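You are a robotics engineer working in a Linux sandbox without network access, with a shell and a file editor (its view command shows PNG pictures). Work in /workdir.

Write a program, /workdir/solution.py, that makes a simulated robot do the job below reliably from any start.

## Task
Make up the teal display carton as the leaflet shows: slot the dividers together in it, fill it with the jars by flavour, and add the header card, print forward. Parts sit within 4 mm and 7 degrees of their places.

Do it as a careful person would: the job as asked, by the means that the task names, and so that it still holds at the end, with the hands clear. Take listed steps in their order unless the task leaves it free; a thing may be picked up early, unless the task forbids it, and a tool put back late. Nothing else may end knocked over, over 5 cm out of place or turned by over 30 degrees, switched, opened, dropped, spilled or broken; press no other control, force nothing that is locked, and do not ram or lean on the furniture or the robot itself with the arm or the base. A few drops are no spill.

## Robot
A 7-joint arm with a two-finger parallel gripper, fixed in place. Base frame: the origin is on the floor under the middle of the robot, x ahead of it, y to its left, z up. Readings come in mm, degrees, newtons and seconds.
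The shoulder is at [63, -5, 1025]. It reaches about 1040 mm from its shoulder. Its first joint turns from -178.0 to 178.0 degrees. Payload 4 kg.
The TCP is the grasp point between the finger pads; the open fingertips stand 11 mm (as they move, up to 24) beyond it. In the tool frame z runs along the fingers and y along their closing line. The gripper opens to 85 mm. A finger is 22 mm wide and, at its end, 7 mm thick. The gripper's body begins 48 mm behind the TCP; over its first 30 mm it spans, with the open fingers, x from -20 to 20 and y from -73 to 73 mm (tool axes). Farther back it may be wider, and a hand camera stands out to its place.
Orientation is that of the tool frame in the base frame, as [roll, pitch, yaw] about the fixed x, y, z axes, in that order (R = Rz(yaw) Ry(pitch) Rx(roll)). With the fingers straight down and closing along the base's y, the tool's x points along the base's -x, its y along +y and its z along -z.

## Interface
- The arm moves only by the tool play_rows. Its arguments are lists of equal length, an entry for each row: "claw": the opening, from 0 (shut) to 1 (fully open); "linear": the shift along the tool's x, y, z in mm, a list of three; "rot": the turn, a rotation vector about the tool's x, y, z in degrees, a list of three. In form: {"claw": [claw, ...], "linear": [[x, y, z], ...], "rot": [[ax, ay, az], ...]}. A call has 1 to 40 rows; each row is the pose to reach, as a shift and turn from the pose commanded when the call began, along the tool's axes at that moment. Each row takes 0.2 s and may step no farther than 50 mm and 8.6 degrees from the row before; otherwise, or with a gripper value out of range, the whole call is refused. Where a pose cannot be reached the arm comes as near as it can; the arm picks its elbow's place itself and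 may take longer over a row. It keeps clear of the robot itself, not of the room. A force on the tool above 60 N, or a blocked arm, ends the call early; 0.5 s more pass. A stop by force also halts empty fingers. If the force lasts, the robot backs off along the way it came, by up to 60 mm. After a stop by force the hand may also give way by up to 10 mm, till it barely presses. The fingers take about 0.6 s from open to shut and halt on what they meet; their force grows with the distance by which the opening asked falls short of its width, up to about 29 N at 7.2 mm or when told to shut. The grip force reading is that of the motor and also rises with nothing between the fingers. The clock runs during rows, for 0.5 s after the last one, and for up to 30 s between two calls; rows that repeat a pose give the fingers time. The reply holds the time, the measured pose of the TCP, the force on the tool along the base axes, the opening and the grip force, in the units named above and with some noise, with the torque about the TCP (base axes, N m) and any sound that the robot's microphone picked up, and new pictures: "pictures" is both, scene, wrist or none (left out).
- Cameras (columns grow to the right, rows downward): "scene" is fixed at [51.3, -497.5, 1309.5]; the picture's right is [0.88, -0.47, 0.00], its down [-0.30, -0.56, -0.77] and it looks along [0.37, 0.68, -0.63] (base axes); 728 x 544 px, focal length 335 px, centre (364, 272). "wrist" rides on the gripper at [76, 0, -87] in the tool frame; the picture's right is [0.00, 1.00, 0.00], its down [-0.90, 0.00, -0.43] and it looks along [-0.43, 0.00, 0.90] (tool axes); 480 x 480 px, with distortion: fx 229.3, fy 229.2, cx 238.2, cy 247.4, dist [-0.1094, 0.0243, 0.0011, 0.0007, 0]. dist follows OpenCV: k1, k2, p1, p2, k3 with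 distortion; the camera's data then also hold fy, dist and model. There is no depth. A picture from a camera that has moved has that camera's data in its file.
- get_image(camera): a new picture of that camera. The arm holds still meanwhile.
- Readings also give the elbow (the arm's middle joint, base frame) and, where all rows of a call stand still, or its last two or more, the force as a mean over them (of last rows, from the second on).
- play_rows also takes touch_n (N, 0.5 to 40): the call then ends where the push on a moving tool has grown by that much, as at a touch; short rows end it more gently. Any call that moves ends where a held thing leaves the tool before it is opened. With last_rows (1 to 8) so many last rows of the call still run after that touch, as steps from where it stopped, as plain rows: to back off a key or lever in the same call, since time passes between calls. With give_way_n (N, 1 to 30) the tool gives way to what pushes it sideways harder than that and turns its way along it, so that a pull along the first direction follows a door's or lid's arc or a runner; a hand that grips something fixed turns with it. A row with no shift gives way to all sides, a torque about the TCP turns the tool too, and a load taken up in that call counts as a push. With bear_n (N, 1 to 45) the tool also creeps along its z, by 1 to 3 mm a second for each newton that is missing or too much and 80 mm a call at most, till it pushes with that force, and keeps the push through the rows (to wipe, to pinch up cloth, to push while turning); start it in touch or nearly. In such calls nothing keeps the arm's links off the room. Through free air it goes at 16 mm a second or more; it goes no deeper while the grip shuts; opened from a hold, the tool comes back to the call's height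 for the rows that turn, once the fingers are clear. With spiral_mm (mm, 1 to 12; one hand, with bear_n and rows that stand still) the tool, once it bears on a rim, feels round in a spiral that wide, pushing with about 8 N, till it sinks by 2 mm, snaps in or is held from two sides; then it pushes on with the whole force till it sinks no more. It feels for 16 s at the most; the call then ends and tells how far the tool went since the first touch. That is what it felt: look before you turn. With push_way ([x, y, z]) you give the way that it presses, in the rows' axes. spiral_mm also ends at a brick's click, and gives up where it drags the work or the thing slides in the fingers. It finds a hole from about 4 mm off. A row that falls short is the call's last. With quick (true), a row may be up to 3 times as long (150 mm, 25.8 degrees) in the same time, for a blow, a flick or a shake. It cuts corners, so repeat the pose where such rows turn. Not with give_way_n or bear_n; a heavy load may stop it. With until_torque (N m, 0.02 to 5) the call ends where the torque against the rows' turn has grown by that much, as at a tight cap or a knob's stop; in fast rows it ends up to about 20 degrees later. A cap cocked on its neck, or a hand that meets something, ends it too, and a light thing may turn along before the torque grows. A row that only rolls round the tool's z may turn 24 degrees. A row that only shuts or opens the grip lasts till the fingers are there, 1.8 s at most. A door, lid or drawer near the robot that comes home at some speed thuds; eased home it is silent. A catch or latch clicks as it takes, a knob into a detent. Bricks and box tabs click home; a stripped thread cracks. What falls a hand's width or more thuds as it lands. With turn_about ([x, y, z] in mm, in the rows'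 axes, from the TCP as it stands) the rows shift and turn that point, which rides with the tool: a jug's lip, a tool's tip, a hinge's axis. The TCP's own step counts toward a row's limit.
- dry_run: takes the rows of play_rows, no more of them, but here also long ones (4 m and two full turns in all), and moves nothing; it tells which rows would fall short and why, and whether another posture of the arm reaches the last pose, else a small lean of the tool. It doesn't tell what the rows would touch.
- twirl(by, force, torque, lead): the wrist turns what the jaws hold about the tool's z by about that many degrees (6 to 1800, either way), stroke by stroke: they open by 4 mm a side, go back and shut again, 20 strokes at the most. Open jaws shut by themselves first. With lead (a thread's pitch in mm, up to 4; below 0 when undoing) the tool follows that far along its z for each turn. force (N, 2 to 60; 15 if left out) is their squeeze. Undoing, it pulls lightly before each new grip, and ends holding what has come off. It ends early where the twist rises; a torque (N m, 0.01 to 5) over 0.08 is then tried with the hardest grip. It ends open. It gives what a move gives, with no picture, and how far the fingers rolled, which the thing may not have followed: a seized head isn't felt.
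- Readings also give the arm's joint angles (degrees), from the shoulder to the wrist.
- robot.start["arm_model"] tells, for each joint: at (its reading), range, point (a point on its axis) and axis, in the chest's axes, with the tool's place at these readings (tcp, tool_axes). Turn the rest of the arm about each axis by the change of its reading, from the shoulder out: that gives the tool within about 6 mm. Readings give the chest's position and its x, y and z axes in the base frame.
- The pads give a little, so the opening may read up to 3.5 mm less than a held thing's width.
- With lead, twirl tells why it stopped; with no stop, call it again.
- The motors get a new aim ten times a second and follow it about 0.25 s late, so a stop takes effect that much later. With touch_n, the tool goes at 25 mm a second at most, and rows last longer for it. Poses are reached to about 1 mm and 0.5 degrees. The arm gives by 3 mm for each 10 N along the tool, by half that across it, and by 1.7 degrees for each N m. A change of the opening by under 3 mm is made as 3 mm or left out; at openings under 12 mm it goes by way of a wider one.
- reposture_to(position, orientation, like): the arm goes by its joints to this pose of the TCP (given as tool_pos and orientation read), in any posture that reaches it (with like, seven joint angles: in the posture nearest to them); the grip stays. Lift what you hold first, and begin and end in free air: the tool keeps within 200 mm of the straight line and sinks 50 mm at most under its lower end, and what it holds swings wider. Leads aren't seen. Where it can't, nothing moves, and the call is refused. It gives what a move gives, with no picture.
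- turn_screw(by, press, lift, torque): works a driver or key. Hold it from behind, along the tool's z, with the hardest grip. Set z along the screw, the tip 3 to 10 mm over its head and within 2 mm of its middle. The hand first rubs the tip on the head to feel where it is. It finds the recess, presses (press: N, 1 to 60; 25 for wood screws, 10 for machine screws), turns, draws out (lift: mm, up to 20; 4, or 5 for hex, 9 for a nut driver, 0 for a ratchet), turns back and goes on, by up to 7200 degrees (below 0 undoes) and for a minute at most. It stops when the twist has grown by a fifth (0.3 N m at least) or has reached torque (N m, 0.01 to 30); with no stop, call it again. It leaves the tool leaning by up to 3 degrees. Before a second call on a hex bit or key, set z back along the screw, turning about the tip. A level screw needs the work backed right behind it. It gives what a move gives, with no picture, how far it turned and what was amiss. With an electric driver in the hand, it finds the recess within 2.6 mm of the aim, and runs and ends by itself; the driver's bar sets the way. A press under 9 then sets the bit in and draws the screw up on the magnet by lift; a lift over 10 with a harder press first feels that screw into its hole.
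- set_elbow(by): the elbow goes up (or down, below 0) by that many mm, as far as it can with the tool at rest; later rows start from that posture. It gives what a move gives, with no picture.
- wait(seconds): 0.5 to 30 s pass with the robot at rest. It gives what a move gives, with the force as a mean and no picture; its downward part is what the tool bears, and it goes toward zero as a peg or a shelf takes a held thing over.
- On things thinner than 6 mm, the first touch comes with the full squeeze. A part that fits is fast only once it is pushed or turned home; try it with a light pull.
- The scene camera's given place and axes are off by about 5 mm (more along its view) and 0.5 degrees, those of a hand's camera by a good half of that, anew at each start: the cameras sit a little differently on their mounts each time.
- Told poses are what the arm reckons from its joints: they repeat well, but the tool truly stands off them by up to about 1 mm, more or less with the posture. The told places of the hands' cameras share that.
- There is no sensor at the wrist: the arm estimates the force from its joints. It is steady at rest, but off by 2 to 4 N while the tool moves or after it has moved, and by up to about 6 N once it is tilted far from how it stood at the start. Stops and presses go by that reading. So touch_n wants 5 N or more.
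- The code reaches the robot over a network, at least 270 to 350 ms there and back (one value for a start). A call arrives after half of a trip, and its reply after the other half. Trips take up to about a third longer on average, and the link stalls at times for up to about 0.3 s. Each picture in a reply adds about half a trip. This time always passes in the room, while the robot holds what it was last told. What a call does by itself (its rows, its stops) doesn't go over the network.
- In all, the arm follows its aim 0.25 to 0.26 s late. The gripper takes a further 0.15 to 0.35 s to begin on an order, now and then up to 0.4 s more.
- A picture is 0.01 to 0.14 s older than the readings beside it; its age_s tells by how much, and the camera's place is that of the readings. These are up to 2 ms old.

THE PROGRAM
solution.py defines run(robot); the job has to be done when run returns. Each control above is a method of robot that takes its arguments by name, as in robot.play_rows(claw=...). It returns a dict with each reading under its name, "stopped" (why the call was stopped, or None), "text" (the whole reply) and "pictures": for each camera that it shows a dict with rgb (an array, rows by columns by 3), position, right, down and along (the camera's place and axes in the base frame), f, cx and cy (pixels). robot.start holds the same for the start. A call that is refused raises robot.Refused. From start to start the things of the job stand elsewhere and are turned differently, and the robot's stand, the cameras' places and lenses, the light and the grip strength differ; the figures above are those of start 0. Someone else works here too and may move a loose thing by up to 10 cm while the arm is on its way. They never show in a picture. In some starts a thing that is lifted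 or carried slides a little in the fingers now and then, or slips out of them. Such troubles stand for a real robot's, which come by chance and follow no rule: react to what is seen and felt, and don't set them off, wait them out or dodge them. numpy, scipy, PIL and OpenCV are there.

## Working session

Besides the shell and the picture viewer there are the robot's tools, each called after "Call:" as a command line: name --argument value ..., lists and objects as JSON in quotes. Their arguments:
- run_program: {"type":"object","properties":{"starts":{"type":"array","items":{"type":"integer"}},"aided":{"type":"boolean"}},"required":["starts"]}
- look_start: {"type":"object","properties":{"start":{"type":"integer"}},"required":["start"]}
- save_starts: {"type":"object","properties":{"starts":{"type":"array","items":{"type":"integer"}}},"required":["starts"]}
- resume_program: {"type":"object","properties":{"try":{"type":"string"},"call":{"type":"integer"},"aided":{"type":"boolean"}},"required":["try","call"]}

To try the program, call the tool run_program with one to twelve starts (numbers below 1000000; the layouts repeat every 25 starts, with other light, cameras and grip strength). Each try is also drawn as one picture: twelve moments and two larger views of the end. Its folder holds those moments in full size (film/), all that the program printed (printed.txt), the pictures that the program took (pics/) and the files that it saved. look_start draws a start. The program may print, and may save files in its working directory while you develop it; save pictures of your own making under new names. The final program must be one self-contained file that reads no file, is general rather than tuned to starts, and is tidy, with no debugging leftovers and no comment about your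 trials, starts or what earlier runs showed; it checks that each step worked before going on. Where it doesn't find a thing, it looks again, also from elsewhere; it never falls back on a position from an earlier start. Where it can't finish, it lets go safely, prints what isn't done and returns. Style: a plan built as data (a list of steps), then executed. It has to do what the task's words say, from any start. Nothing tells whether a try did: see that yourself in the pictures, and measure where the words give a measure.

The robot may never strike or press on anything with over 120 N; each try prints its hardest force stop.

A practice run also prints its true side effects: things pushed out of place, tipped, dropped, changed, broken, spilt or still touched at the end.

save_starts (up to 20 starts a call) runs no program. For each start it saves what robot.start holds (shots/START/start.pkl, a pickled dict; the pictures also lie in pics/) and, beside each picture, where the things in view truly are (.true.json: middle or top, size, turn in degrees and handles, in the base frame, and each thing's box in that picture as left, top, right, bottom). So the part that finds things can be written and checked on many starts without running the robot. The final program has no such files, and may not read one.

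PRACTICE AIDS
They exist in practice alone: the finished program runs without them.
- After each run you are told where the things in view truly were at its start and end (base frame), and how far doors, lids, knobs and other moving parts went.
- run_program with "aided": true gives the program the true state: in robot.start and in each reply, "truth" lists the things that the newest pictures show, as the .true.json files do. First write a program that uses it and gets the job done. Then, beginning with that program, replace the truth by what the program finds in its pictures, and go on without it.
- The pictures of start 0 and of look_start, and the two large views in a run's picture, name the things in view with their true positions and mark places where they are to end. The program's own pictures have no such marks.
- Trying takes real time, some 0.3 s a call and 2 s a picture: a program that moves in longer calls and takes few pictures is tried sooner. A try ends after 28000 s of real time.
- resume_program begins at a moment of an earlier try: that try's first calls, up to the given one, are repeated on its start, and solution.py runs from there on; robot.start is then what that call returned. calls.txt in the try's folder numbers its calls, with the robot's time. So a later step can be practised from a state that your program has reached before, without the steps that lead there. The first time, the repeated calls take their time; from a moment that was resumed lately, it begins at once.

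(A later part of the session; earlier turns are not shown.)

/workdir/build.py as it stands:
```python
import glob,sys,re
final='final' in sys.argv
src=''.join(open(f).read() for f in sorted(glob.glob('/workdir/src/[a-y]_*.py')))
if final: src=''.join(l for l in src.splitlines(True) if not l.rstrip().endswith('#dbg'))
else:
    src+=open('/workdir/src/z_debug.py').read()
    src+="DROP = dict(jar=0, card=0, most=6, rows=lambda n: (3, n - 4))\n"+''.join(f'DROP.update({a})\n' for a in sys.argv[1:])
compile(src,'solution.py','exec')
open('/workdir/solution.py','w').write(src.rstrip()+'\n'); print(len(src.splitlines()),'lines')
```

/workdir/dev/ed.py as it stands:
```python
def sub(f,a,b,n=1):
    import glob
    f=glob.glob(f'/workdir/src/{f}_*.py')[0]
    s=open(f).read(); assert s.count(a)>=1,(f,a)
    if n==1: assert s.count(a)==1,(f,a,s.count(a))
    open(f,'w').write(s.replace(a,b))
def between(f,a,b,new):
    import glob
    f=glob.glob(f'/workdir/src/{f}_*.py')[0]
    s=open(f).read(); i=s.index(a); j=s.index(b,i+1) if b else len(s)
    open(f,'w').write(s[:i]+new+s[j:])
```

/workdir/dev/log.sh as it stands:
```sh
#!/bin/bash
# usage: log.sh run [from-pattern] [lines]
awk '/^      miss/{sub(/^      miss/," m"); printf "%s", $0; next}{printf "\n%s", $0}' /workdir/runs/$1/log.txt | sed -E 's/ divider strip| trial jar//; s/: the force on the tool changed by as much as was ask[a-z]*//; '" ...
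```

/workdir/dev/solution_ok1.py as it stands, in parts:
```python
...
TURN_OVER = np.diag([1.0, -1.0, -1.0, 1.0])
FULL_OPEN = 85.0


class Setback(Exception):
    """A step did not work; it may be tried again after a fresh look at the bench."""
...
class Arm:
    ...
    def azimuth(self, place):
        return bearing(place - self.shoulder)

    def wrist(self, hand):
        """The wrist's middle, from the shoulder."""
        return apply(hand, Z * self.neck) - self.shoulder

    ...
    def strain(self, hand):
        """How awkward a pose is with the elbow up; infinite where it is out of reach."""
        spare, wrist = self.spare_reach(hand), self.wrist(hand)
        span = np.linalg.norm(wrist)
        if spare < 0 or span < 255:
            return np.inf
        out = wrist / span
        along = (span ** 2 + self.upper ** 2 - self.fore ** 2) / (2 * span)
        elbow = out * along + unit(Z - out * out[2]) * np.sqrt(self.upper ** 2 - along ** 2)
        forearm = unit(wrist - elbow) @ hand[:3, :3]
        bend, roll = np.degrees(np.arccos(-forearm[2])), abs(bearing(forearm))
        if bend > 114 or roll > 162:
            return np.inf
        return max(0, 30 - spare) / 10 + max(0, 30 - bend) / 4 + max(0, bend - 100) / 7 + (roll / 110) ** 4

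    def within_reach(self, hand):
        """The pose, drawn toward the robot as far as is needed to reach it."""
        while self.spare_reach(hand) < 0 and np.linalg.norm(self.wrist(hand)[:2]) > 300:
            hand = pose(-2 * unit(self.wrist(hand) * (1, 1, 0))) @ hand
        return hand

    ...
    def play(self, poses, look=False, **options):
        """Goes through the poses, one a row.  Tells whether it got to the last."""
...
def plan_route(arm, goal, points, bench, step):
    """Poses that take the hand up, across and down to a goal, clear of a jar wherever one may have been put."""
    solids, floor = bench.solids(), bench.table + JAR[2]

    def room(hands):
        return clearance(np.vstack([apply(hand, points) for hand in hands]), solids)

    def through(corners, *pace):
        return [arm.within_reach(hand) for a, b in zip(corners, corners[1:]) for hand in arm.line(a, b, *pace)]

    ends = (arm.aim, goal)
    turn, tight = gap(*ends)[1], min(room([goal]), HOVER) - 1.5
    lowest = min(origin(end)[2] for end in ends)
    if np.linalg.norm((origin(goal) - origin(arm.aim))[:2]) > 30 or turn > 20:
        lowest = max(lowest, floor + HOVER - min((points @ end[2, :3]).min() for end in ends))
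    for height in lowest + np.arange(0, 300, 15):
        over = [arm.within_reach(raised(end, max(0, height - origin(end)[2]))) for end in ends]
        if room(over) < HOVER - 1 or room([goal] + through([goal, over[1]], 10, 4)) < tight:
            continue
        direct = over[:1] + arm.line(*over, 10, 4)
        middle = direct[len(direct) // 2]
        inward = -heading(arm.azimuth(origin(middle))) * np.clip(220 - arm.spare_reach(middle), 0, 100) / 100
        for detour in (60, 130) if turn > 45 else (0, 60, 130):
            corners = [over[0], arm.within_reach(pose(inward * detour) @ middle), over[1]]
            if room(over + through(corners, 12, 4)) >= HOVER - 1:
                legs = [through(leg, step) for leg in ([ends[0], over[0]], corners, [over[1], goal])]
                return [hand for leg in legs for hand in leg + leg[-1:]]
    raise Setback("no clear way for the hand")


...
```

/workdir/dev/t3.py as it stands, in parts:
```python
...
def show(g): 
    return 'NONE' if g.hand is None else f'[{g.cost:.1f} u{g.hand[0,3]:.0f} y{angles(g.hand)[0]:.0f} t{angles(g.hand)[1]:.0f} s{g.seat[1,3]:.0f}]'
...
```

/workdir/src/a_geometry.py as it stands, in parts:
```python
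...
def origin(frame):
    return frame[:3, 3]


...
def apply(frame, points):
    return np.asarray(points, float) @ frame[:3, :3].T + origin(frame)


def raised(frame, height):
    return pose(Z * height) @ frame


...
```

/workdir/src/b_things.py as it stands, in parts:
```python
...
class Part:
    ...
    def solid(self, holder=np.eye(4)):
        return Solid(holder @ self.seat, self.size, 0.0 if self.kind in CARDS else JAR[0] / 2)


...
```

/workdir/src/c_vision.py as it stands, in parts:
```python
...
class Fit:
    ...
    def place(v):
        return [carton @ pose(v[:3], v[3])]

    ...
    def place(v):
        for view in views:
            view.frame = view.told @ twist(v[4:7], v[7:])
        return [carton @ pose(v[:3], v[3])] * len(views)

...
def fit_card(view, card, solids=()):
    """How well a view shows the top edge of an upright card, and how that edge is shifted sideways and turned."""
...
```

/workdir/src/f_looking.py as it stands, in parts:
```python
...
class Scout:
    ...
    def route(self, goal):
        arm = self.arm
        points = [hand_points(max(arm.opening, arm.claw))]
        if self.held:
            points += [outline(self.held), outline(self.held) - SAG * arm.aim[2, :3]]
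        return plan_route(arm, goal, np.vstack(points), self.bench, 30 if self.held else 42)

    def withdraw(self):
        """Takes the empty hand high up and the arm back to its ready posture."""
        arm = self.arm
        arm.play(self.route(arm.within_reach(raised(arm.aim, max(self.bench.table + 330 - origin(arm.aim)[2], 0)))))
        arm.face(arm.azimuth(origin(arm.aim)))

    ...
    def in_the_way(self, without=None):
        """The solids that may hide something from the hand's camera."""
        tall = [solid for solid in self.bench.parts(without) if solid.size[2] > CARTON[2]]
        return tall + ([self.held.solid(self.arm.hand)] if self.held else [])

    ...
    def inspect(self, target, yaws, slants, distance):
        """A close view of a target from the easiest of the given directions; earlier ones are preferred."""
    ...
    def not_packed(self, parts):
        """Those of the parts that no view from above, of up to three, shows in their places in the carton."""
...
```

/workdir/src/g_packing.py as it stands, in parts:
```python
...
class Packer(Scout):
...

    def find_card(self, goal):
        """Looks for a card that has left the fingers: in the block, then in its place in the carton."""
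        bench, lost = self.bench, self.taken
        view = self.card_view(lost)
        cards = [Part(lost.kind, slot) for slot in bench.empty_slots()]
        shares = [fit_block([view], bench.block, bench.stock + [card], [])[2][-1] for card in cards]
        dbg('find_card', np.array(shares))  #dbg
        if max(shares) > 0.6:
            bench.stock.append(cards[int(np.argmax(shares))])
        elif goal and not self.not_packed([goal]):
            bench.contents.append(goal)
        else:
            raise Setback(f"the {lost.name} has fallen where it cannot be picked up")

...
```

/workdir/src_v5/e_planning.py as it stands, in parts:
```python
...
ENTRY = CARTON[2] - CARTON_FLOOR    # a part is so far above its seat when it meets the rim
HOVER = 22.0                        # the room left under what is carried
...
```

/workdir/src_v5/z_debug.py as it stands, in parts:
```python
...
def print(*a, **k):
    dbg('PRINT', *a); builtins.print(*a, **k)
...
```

```bash
cd /workdir/runs && python3 - <<'E'
import glob,re,numpy as np
R=[]
for f in sorted(glob.glob('0[23]*/log.txt')):
    if f<'027': continue
    L=[l for l in open(f) if not l.startswith('  ')]
    for a,b in zip(L,L[1:]):
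        if a.startswith('slot_in short') and b.startswith('fit_card'):
            x=re.findall(r'-?[\d.]+',b); R.append((round(float(x[2])/max(16,float(x[3])),2),x[3],x[0],a.split()[2][0],f[:12]))
R.sort(); print(len(R),R[:14])
E
cd /workdir; Q='s/XX//' W=200 dev/log.sh 036_start614 "lemon jar has slipped" 120 | grep "^  #\|note_strays\|sight_stray" | head -22;  W=200 dev/log.sh 036_start614 "back brown" 40 | grep -v jar | head -24
```

```text
121 [(0.0, '62', '0.00', 'b', '036_start632'), (0.5, '50', '0.07', 'w', '027_start219'), (0.5, '50', '0.23', 'w', '027_start204'), (0.5, '56', '-0.04', 'w', '036_start516'), (0.5, '56', '-0.11', 'w', '033_start524'), (0.5, '62', '0.72', 'b', '027_start219'), (0.5, '62', '0.94', 'b', '027_start219'), (0.5, '84', '-0.58', 'w', '027_start219'), (0.52, '54', '0.26', 'b', '036_start627'), (0.52, '60', '0.53', 'b', '036_start627'), (0.52, '82', '0.60', 'w', '027_start204'), (0.55, '60', '0.07', 'b', '027_start204'), (0.56, '54', '0.20', 'b', '027_start204'), (0.56, '54', '0.31', 'w', '036_start627')]
  #141 play_ 5  t596 [554.7 0.4 1069.4] F [0.6 -0.1 0.6] op 0.00 q [-17 20 -17 80 -3 72 42]  
  #142 repos 0  t599 [460.2 0.1 1089.5] F [0.3 -0.9 -2.4] op 0.00 q [-2 12 -3 85 1 83 -1]  
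  #143 play_ 9 P t602 [454.9 -177.4 1089.3] F [-1 -0.4 -0.2] op 0.00 q [-20 -5 14 113 -22 41 40]   m [-0.06 0.21 0.06] [-0.15 -0.1 -0.22]
  #144 play_ 9 P t605 [490.4 44.1 1089.6] F [0.3 -1.3 0.2] op 0.00 q [-6 -4 -0 113 -24 42 42]   m [-0.04 0.5 0.42] [-0.1 -0 -0.14]
  #145 play_ 11 P t608 [344.5 -146.3 1089.6] F [0.7 0.8 0.7] op 0.00 q [-19 -2 9 101 -1 77 18]   m [0.06 -0.04 0.31] [-0.09 -0.3 0.13]
  #146 play_ 17 P t616 [452.5 -158.7 902.3] F [-0.2 0.3 -0.6] op 0.00 q [-48 45 -2 87 -34 83 144]   m [-0.27 0.27 0.08] [0.21 -0.01 -0.18]
  #147 play_ 23 P t619 [431.5 -56.1 910.6] F [-1.1 -0.3 -0.6] op 0.00 q [-67 19 -37 145 -110 24 160]   m [85.76 -46.32 -82.17] [50.91 -3.69 57.26]
  #148 play_ 5  t622 [431.8 -55.9 1069] F [-0.9 -0.4 -0.8] op 0.00 q [-79 -10 -35 126 -58 55 95]   m [0.05 0.09 -0.45] [-0.13 -0 0.07]
  #149 repos 0  t628 [455.8 -60 1089.2] F [-1.8 -0.4 0.8] op 0.00 q [-14 12 -6 85 1 83 -1]  
  #150 play_ 10 P t631 [485.8 -77.4 1089.3] F [-2.1 -0.5 0.3] op 0.00 q [-7 -2 -11 111 30 46 -55]   m [-0.11 -0.29 0.1] [0.15 -0.1 0.07]
  #151 play_ 9 P t634 [467.2 146.3 1089.4] F [-0.8 -0.2 -1.1] op 0.00 q [8 -2 -26 110 29 47 -55]   m [0 -0.28 0.14] [-0.17 -0.1 0.19]
  #152 play_ 11 P t637 [371.4 -72.4 1089.4] F [-0.1 0 1.1] op 0.00 q [-12 -1 0 100 2 78 -27]   m [-0.44 0.55 0.15] [-0.1 0.1 0.03]
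  #153 play_ 9 P t643 [426.4 -230.8 1089] F [-1.2 -0.7 -1.4] op 0.00 q [-16 -2 1 111 30 47 -56]   m [-0.02 0.2 -0.33] [0.15 0.2 -0.22]
  #154 play_ 8 P t648 [304.2 -206.2 1089] F [1.3 -0.4 -0.6] op 0.00 q [-24 -3 13 102 3 76 -29]   m [-0.36 0.13 -0.25] [0.18 0.1 -0.17]
note_strays lemon 0.41 <525.1 62.4 763.9|-64.0 85.5 0.0>
  #155 play_ 11 P t660 [391.1 87.8 1088.7] F [-0.2 -1.1 -1] op 0.00 q [2 -0 -15 100 4 74 -29]   m [-0.51 0.17 -0.52] [-0.11 0.1 -0.07]
note_strays lemon 0.45 <525.4 62.2 763.7|-64.4 87.5 0.0>
  #156 play_ 9 P t673 [478.2 259.7 1089] F [-0.7 -1.2 0.4] op 0.00 q [20 7 -27 102 34 48 -58]   m [-0.78 0.12 0.2] [-0.13 0.1 0.11]
note_strays lemon 0.47 <525.7 62.1 764.7|-64.1 88.4 0.0>
  #157 play_ 9 P t687 [597.8 73.2 1089.4] F [-1.9 0 0.7] op 0.00 q [10 11 -13 100 40 43 -63]   m [0.12 -0.34 0.05] [0.03 -0.1 -0.21]
  #158 play_ 12 P t699 [380.4 -106.2 918.7] F [0.5 0.7 1] op 0.00 q [-93 27 -51 130 -34 35 115]   m [-1.01 0.28 -0.45] [0.13 -0.01 -0.21]
  #159 play_ 23 P t701 [401 -71.8 917.5] F [-1.4 0.4 -0.5] op 0.00 q [-100 33 -81 145 -68 -5 116]   m [134.28 -61.35 -123.74] [80.57 4.43 83.52]
===== slot in the back brown divider
  #14 play_ 14 P t54 [662.8 89.1 879.2] F [-2.5 -1.3 0.2] op 14.80   m [0.4 -0.13 -0.18] [-0.19 -0.11 -0.13]
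sight_block <791.0 -33.9 739.3|-149.5 -0.0 0.0> moved <1.7 0.1 0.0|0.4 -0.0 0.0> [0.81 0.81 1 1 1] [-0.01 -0.12 0.03 0.11 0.31] [0.06 -0.01 -0.2 -0.24 1.81]
  #15 play_ 15 P t58 [749.7 36.4 833.2] F [0.2 -0.9 -1.1] op 14.80   m [0.09 -0.47 -0.08] [0.26 0.1 0.02]
sight_block <790.9 -34.2 739.3|-149.6 -0.0 0.0> moved <0.2 0.2 0.0|-0.1 -0.0 0.0> [0.87 0.86 1 1 1] [-0.06 -0.14 0.05 0.21 -0.01] [0.33 0.11 -0.24 -0.51 2.26]
  #16 play_ 13 T t62 [749.4 36 791.8] F [-1.6 -1.3 0.5] op 14.80   m [-0.33 -0.64 -0.48] [0.03 0.2 0.1]
  #17 play_ 2  t64 [749.5 36.1 792.3] F [-1.5 -2.1 0] op 2.80  
      TRUE brown (749.0, 37.0, 771.0) -149.00 0
      TRUE white (791.0, -34.0, 771.0) -150.00 0
      TRUE brown (770.0, 2.0, 771.0) -150.00 0
      TRUE white (811.0, -69.0, 771.0) -150.00 0
      TRUE header card (831.0, -101.0, 821.0) -150.00 3 m [-0.13 -0.48 0.11] [0.02 0.06 0.08]
grasp brown card 2.80
  #18 play_ 5  t66 [749.7 35.9 823.8] F [-0.4 -0.6 -2.1] op 0.00 stopped in row 5: the held thing left the tool; the commanded pose is  
      TRUE white (812.0, -69.0, 771.0) -150.00 0
      TRUE header card (830.0, -101.0, 821.0) -150.00 3 m [-0.12 -0.65 -0.48] [0.1 0 0.1]
PRINT Could not slot in the back brown divider: the brown card has slipped out of the fingers
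  #19 play_ 10  t67 [750 36.3 841.9] F [-1.3 -1.3 0.2] op 0.00 stopped in row 1: the held thing left the tool; the commanded pose is   m [53.65 -27.97 -227.33] [-0 0 0]
  #20 repos 0  t71 [458.9 21.4 1090.1] F [-0.6 -0.9 -0.7] op 0.00  
  #21 play_ 9 P t73 [442.2 -169.8 1088.9] F [-0.8 0.1 1.1] op 0.00   m [-0.57 -0.1 -0.06] [-0.17 -0 0.04]
fit_carton [0.02 -0.38 -0 0.04] [147] [189]
fit_carton [0.01 -0.38 -0 -0.61] [147] [189]
note_carton <618.6 -185.1 739.3|-46.6 -0.0 0.0> 0.78
  #22 play_ 9 P t77 [476.3 44.6 1089.4] F [-0.1 -0.4 -0.3] op 0.00   m [0.33 0.39 -0.09] [0.03 -0.1 -0.1]
```

```bash
cd /workdir/dev && python3 - <<'E'
from ed import *
sub('f','''        arm.play(self.route(arm.within_reach(raised(arm.aim, max(self.bench.table + 330 - origin(arm.aim)[2], 0)))))
''','''        high = arm.within_reach(raised(arm.aim, max(self.bench.table + 330 - origin(arm.aim)[2], 0)))
        if not any(arm.play(self.route(high)) for _ in range(2)):
            raise Setback("the hand did not get clear of the bench")
''')
sub('d','''FULL_OPEN = 85.0
''','''FULL_OPEN = 85.0
FOLDED = 255.0      # the elbow lets the wrist come no nearer to the shoulder
''')
sub('d','span < 255','span < FOLDED')
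sub('e','''            if room(over + through(corners, 12, 4)) >= HOVER - 1:
''','''            across = through(corners, 12, 4)
            if room(over + across) >= HOVER - 1 and all(np.linalg.norm(arm.wrist(hand)) > FOLDED + 30 for hand in across):
''')
sub('g','''        elif goal and not self.not_packed([goal]):
            bench.contents.append(goal)
        else:
            raise Setback(f"the {lost.name} has fallen''','''        elif goal and self.dropped_home(goal):
            bench.contents.append(goal)
        else:
            raise Setback(f"the {lost.name} has fallen''')
sub('g','''    def find_card(self, goal):''','''    def dropped_home(self, goal):
        """Whether a card stands in its place.  From right above, both sides of a divider's top edge have to show."""
        if self.not_packed([goal]):
            return False
        if goal.kind == "header":
            return True
        divider = goal.solid(self.bench.carton)
        top = apply(divider.frame, Z * ENTRY)
        view = self.inspect(top, self.arm.azimuth(top) + np.array([0, 45, -45]), [0], 240)
        return fit_card(view, divider, self.in_the_way()).share > 0.7

    def find_card(self, goal):''')
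E
cd ../runs; python3 - <<'E'
import glob,re
R=[]
for f in sorted(glob.glob('0[23]*/log.txt')):
    if f<'027': continue
    q=[[float(x) for x in m.split()] for m in re.findall(r' q \[([^]]*)\]',open(f).read())]
    if q: R.append((max(x[3] for x in q),max(abs(x[6]) for x in q),f[:12]))
print(sorted(R)[-6:], sorted(R,key=lambda r:r[1])[-6:])
E
cd ..; grep -h "^note_jars\|^lid_shift" runs/036*/log.txt | awk '/^lid_shift/{ if ($6<0.75 && $6>0) print }' | head; grep -h "^calibrated" runs/036*/log.txt | cut -d'>' -f2; grep -h print_share runs/036*/log.txt | awk '{printf "%s ",$2}'; grep -h "^note_jars" runs/036_start516/log.txt; grep -A12 -m1 "fit_card 0.00 0.00 .0. .62" runs/036_start632/log.txt | cut -c1-150 | grep -v TRUE
```

```text
[(131.0, 108.0, '027_start201'), (132.0, 110.0, '033_start510'), (132.0, 119.0, '027_start221'), (132.0, 119.0, '033_start521'), (138.0, 120.0, '036_start617'), (145.0, 160.0, '036_start614')] [(123.0, 128.0, '030_start124'), (128.0, 133.0, '027_start224'), (117.0, 134.0, '027_start207'), (128.0, 136.0, '033_start524'), (125.0, 143.0, '027_start214'), (145.0, 160.0, '036_start614')]
 0.69 [0.69 0.89 0.93 0.91 0.8 0.91]
 0.70 [0.77 0.9 0.93 0.89 0.79 0.94]
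 0.69 [0.74 0.89 0.95 0.92 0.9 0.93]
 0.72 [0.76 0.95 0.96 0.96 0.94 0.96]
 0.71 [0.77 0.95 1 0.94 0.85 0.99]
 0.67 [0.71 0.91 0.95 0.88 0.87 0.92]
 0.71 [0.78 0.91 0.99 0.99 0.9 0.98]
 0.70 [0.8 0.84 0.93 0.87 0.82 0.9]
 0.73 [0.87 0.94 0.99 0.98 0.85 1]
 0.74 [0.85 0.92 0.97 0.99 0.97 0.98]
 0.67 [0.86 0.89 0.88 0.81 0.82 0.88]
 0.70 [0.82 0.9 0.88 0.87 0.9 0.91]
0.00 0.5622119815668203 0.5990783410138248 0.00 0.6175115207373272 0.6221198156682027 0.00 0.6036866359447005 0.6405529953917051 0.00 0.6728110599078341 0.6451612903225806 0.00 0.7050691244239631 0.7188940092165899 0.00 0.7603686635944701 0.7603686635944701 0.00 0.631336405529954 0.6866359447004609 0.00 0.6497695852534562 0.6543778801843319 0.00 0.7972350230414746 0.6728110599078341 0.695852534562212 0.00 0.5529953917050692 0.5391705069124424 0.543778801843318 0.00 0.6129032258064516 0.6359447004608295 note_jars 10 l [ 425. -262.] 0.92 60+9 g [ 347. -212.] 0.92 120+0 g [ 399. -118.] 0.87 124+0 o [ 463. -342.] 0.84 43+0 g [577.  96.] 0.83 113+0 o [497. -56.] 0.82 45+0 l [ 579. -450.] 0.79 61+0 l [571. -12.] 0.72 63+0 o [647. 172.] 0.51 39+0
fit_card 0.00 0.00 [0] [62]
  #32 play_ 7 P t148 [661.9 -61.5 972.1] F [-0.9 0.8 -0.6] op 0.00 q [-17 37 -20 72 14 62 -10]  
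      miss [-0.79 -0.32 -0.69] [-0.08 -0.16 0.08]
fit_carton [-0.14 6.42 0 0.02] [135] [162]
fit_carton [-0.05 -2.58 0 -0.82] [135] [162]
note_carton <720.1 -74.4 739.0|179.2 -0.0 0.0> 0.83
fit_card 0.49 -0.04 [71] [100]
===== slot in the front brown divider
  #33 play_ 11 P t151 [572.6 206.5 878.4] F [-0.4 0.4 1.3] op 14.80 q [56 38 27 100 26 33 -88]  
      miss [-0.09 0.65 -0.39] [0.03 -0.26 -0.25]
sight_block <700.9 153.3 739.0|-90.7 -0.0 0.0> moved <-0.5 -0.0 0.0|-0.1 -0.0 0.0> [0.84 1 1 1] [-0.07 0.06 0.35 0.22] [0.09 -0.14 -0.26 1.72]
  #34 play_ 23 P t157 [659.6 154.1 832.4] F [-0.4 0.2 -1.3] op 14.80 q [-2 59 -38 62 34 70 55]  
      miss [0.23 0.23 -0.6] [0.09 -0.2 0.02]
```

```bash
cd /workdir && python3 build.py && cp -r src src_v6
```

```text
1932 lines
```

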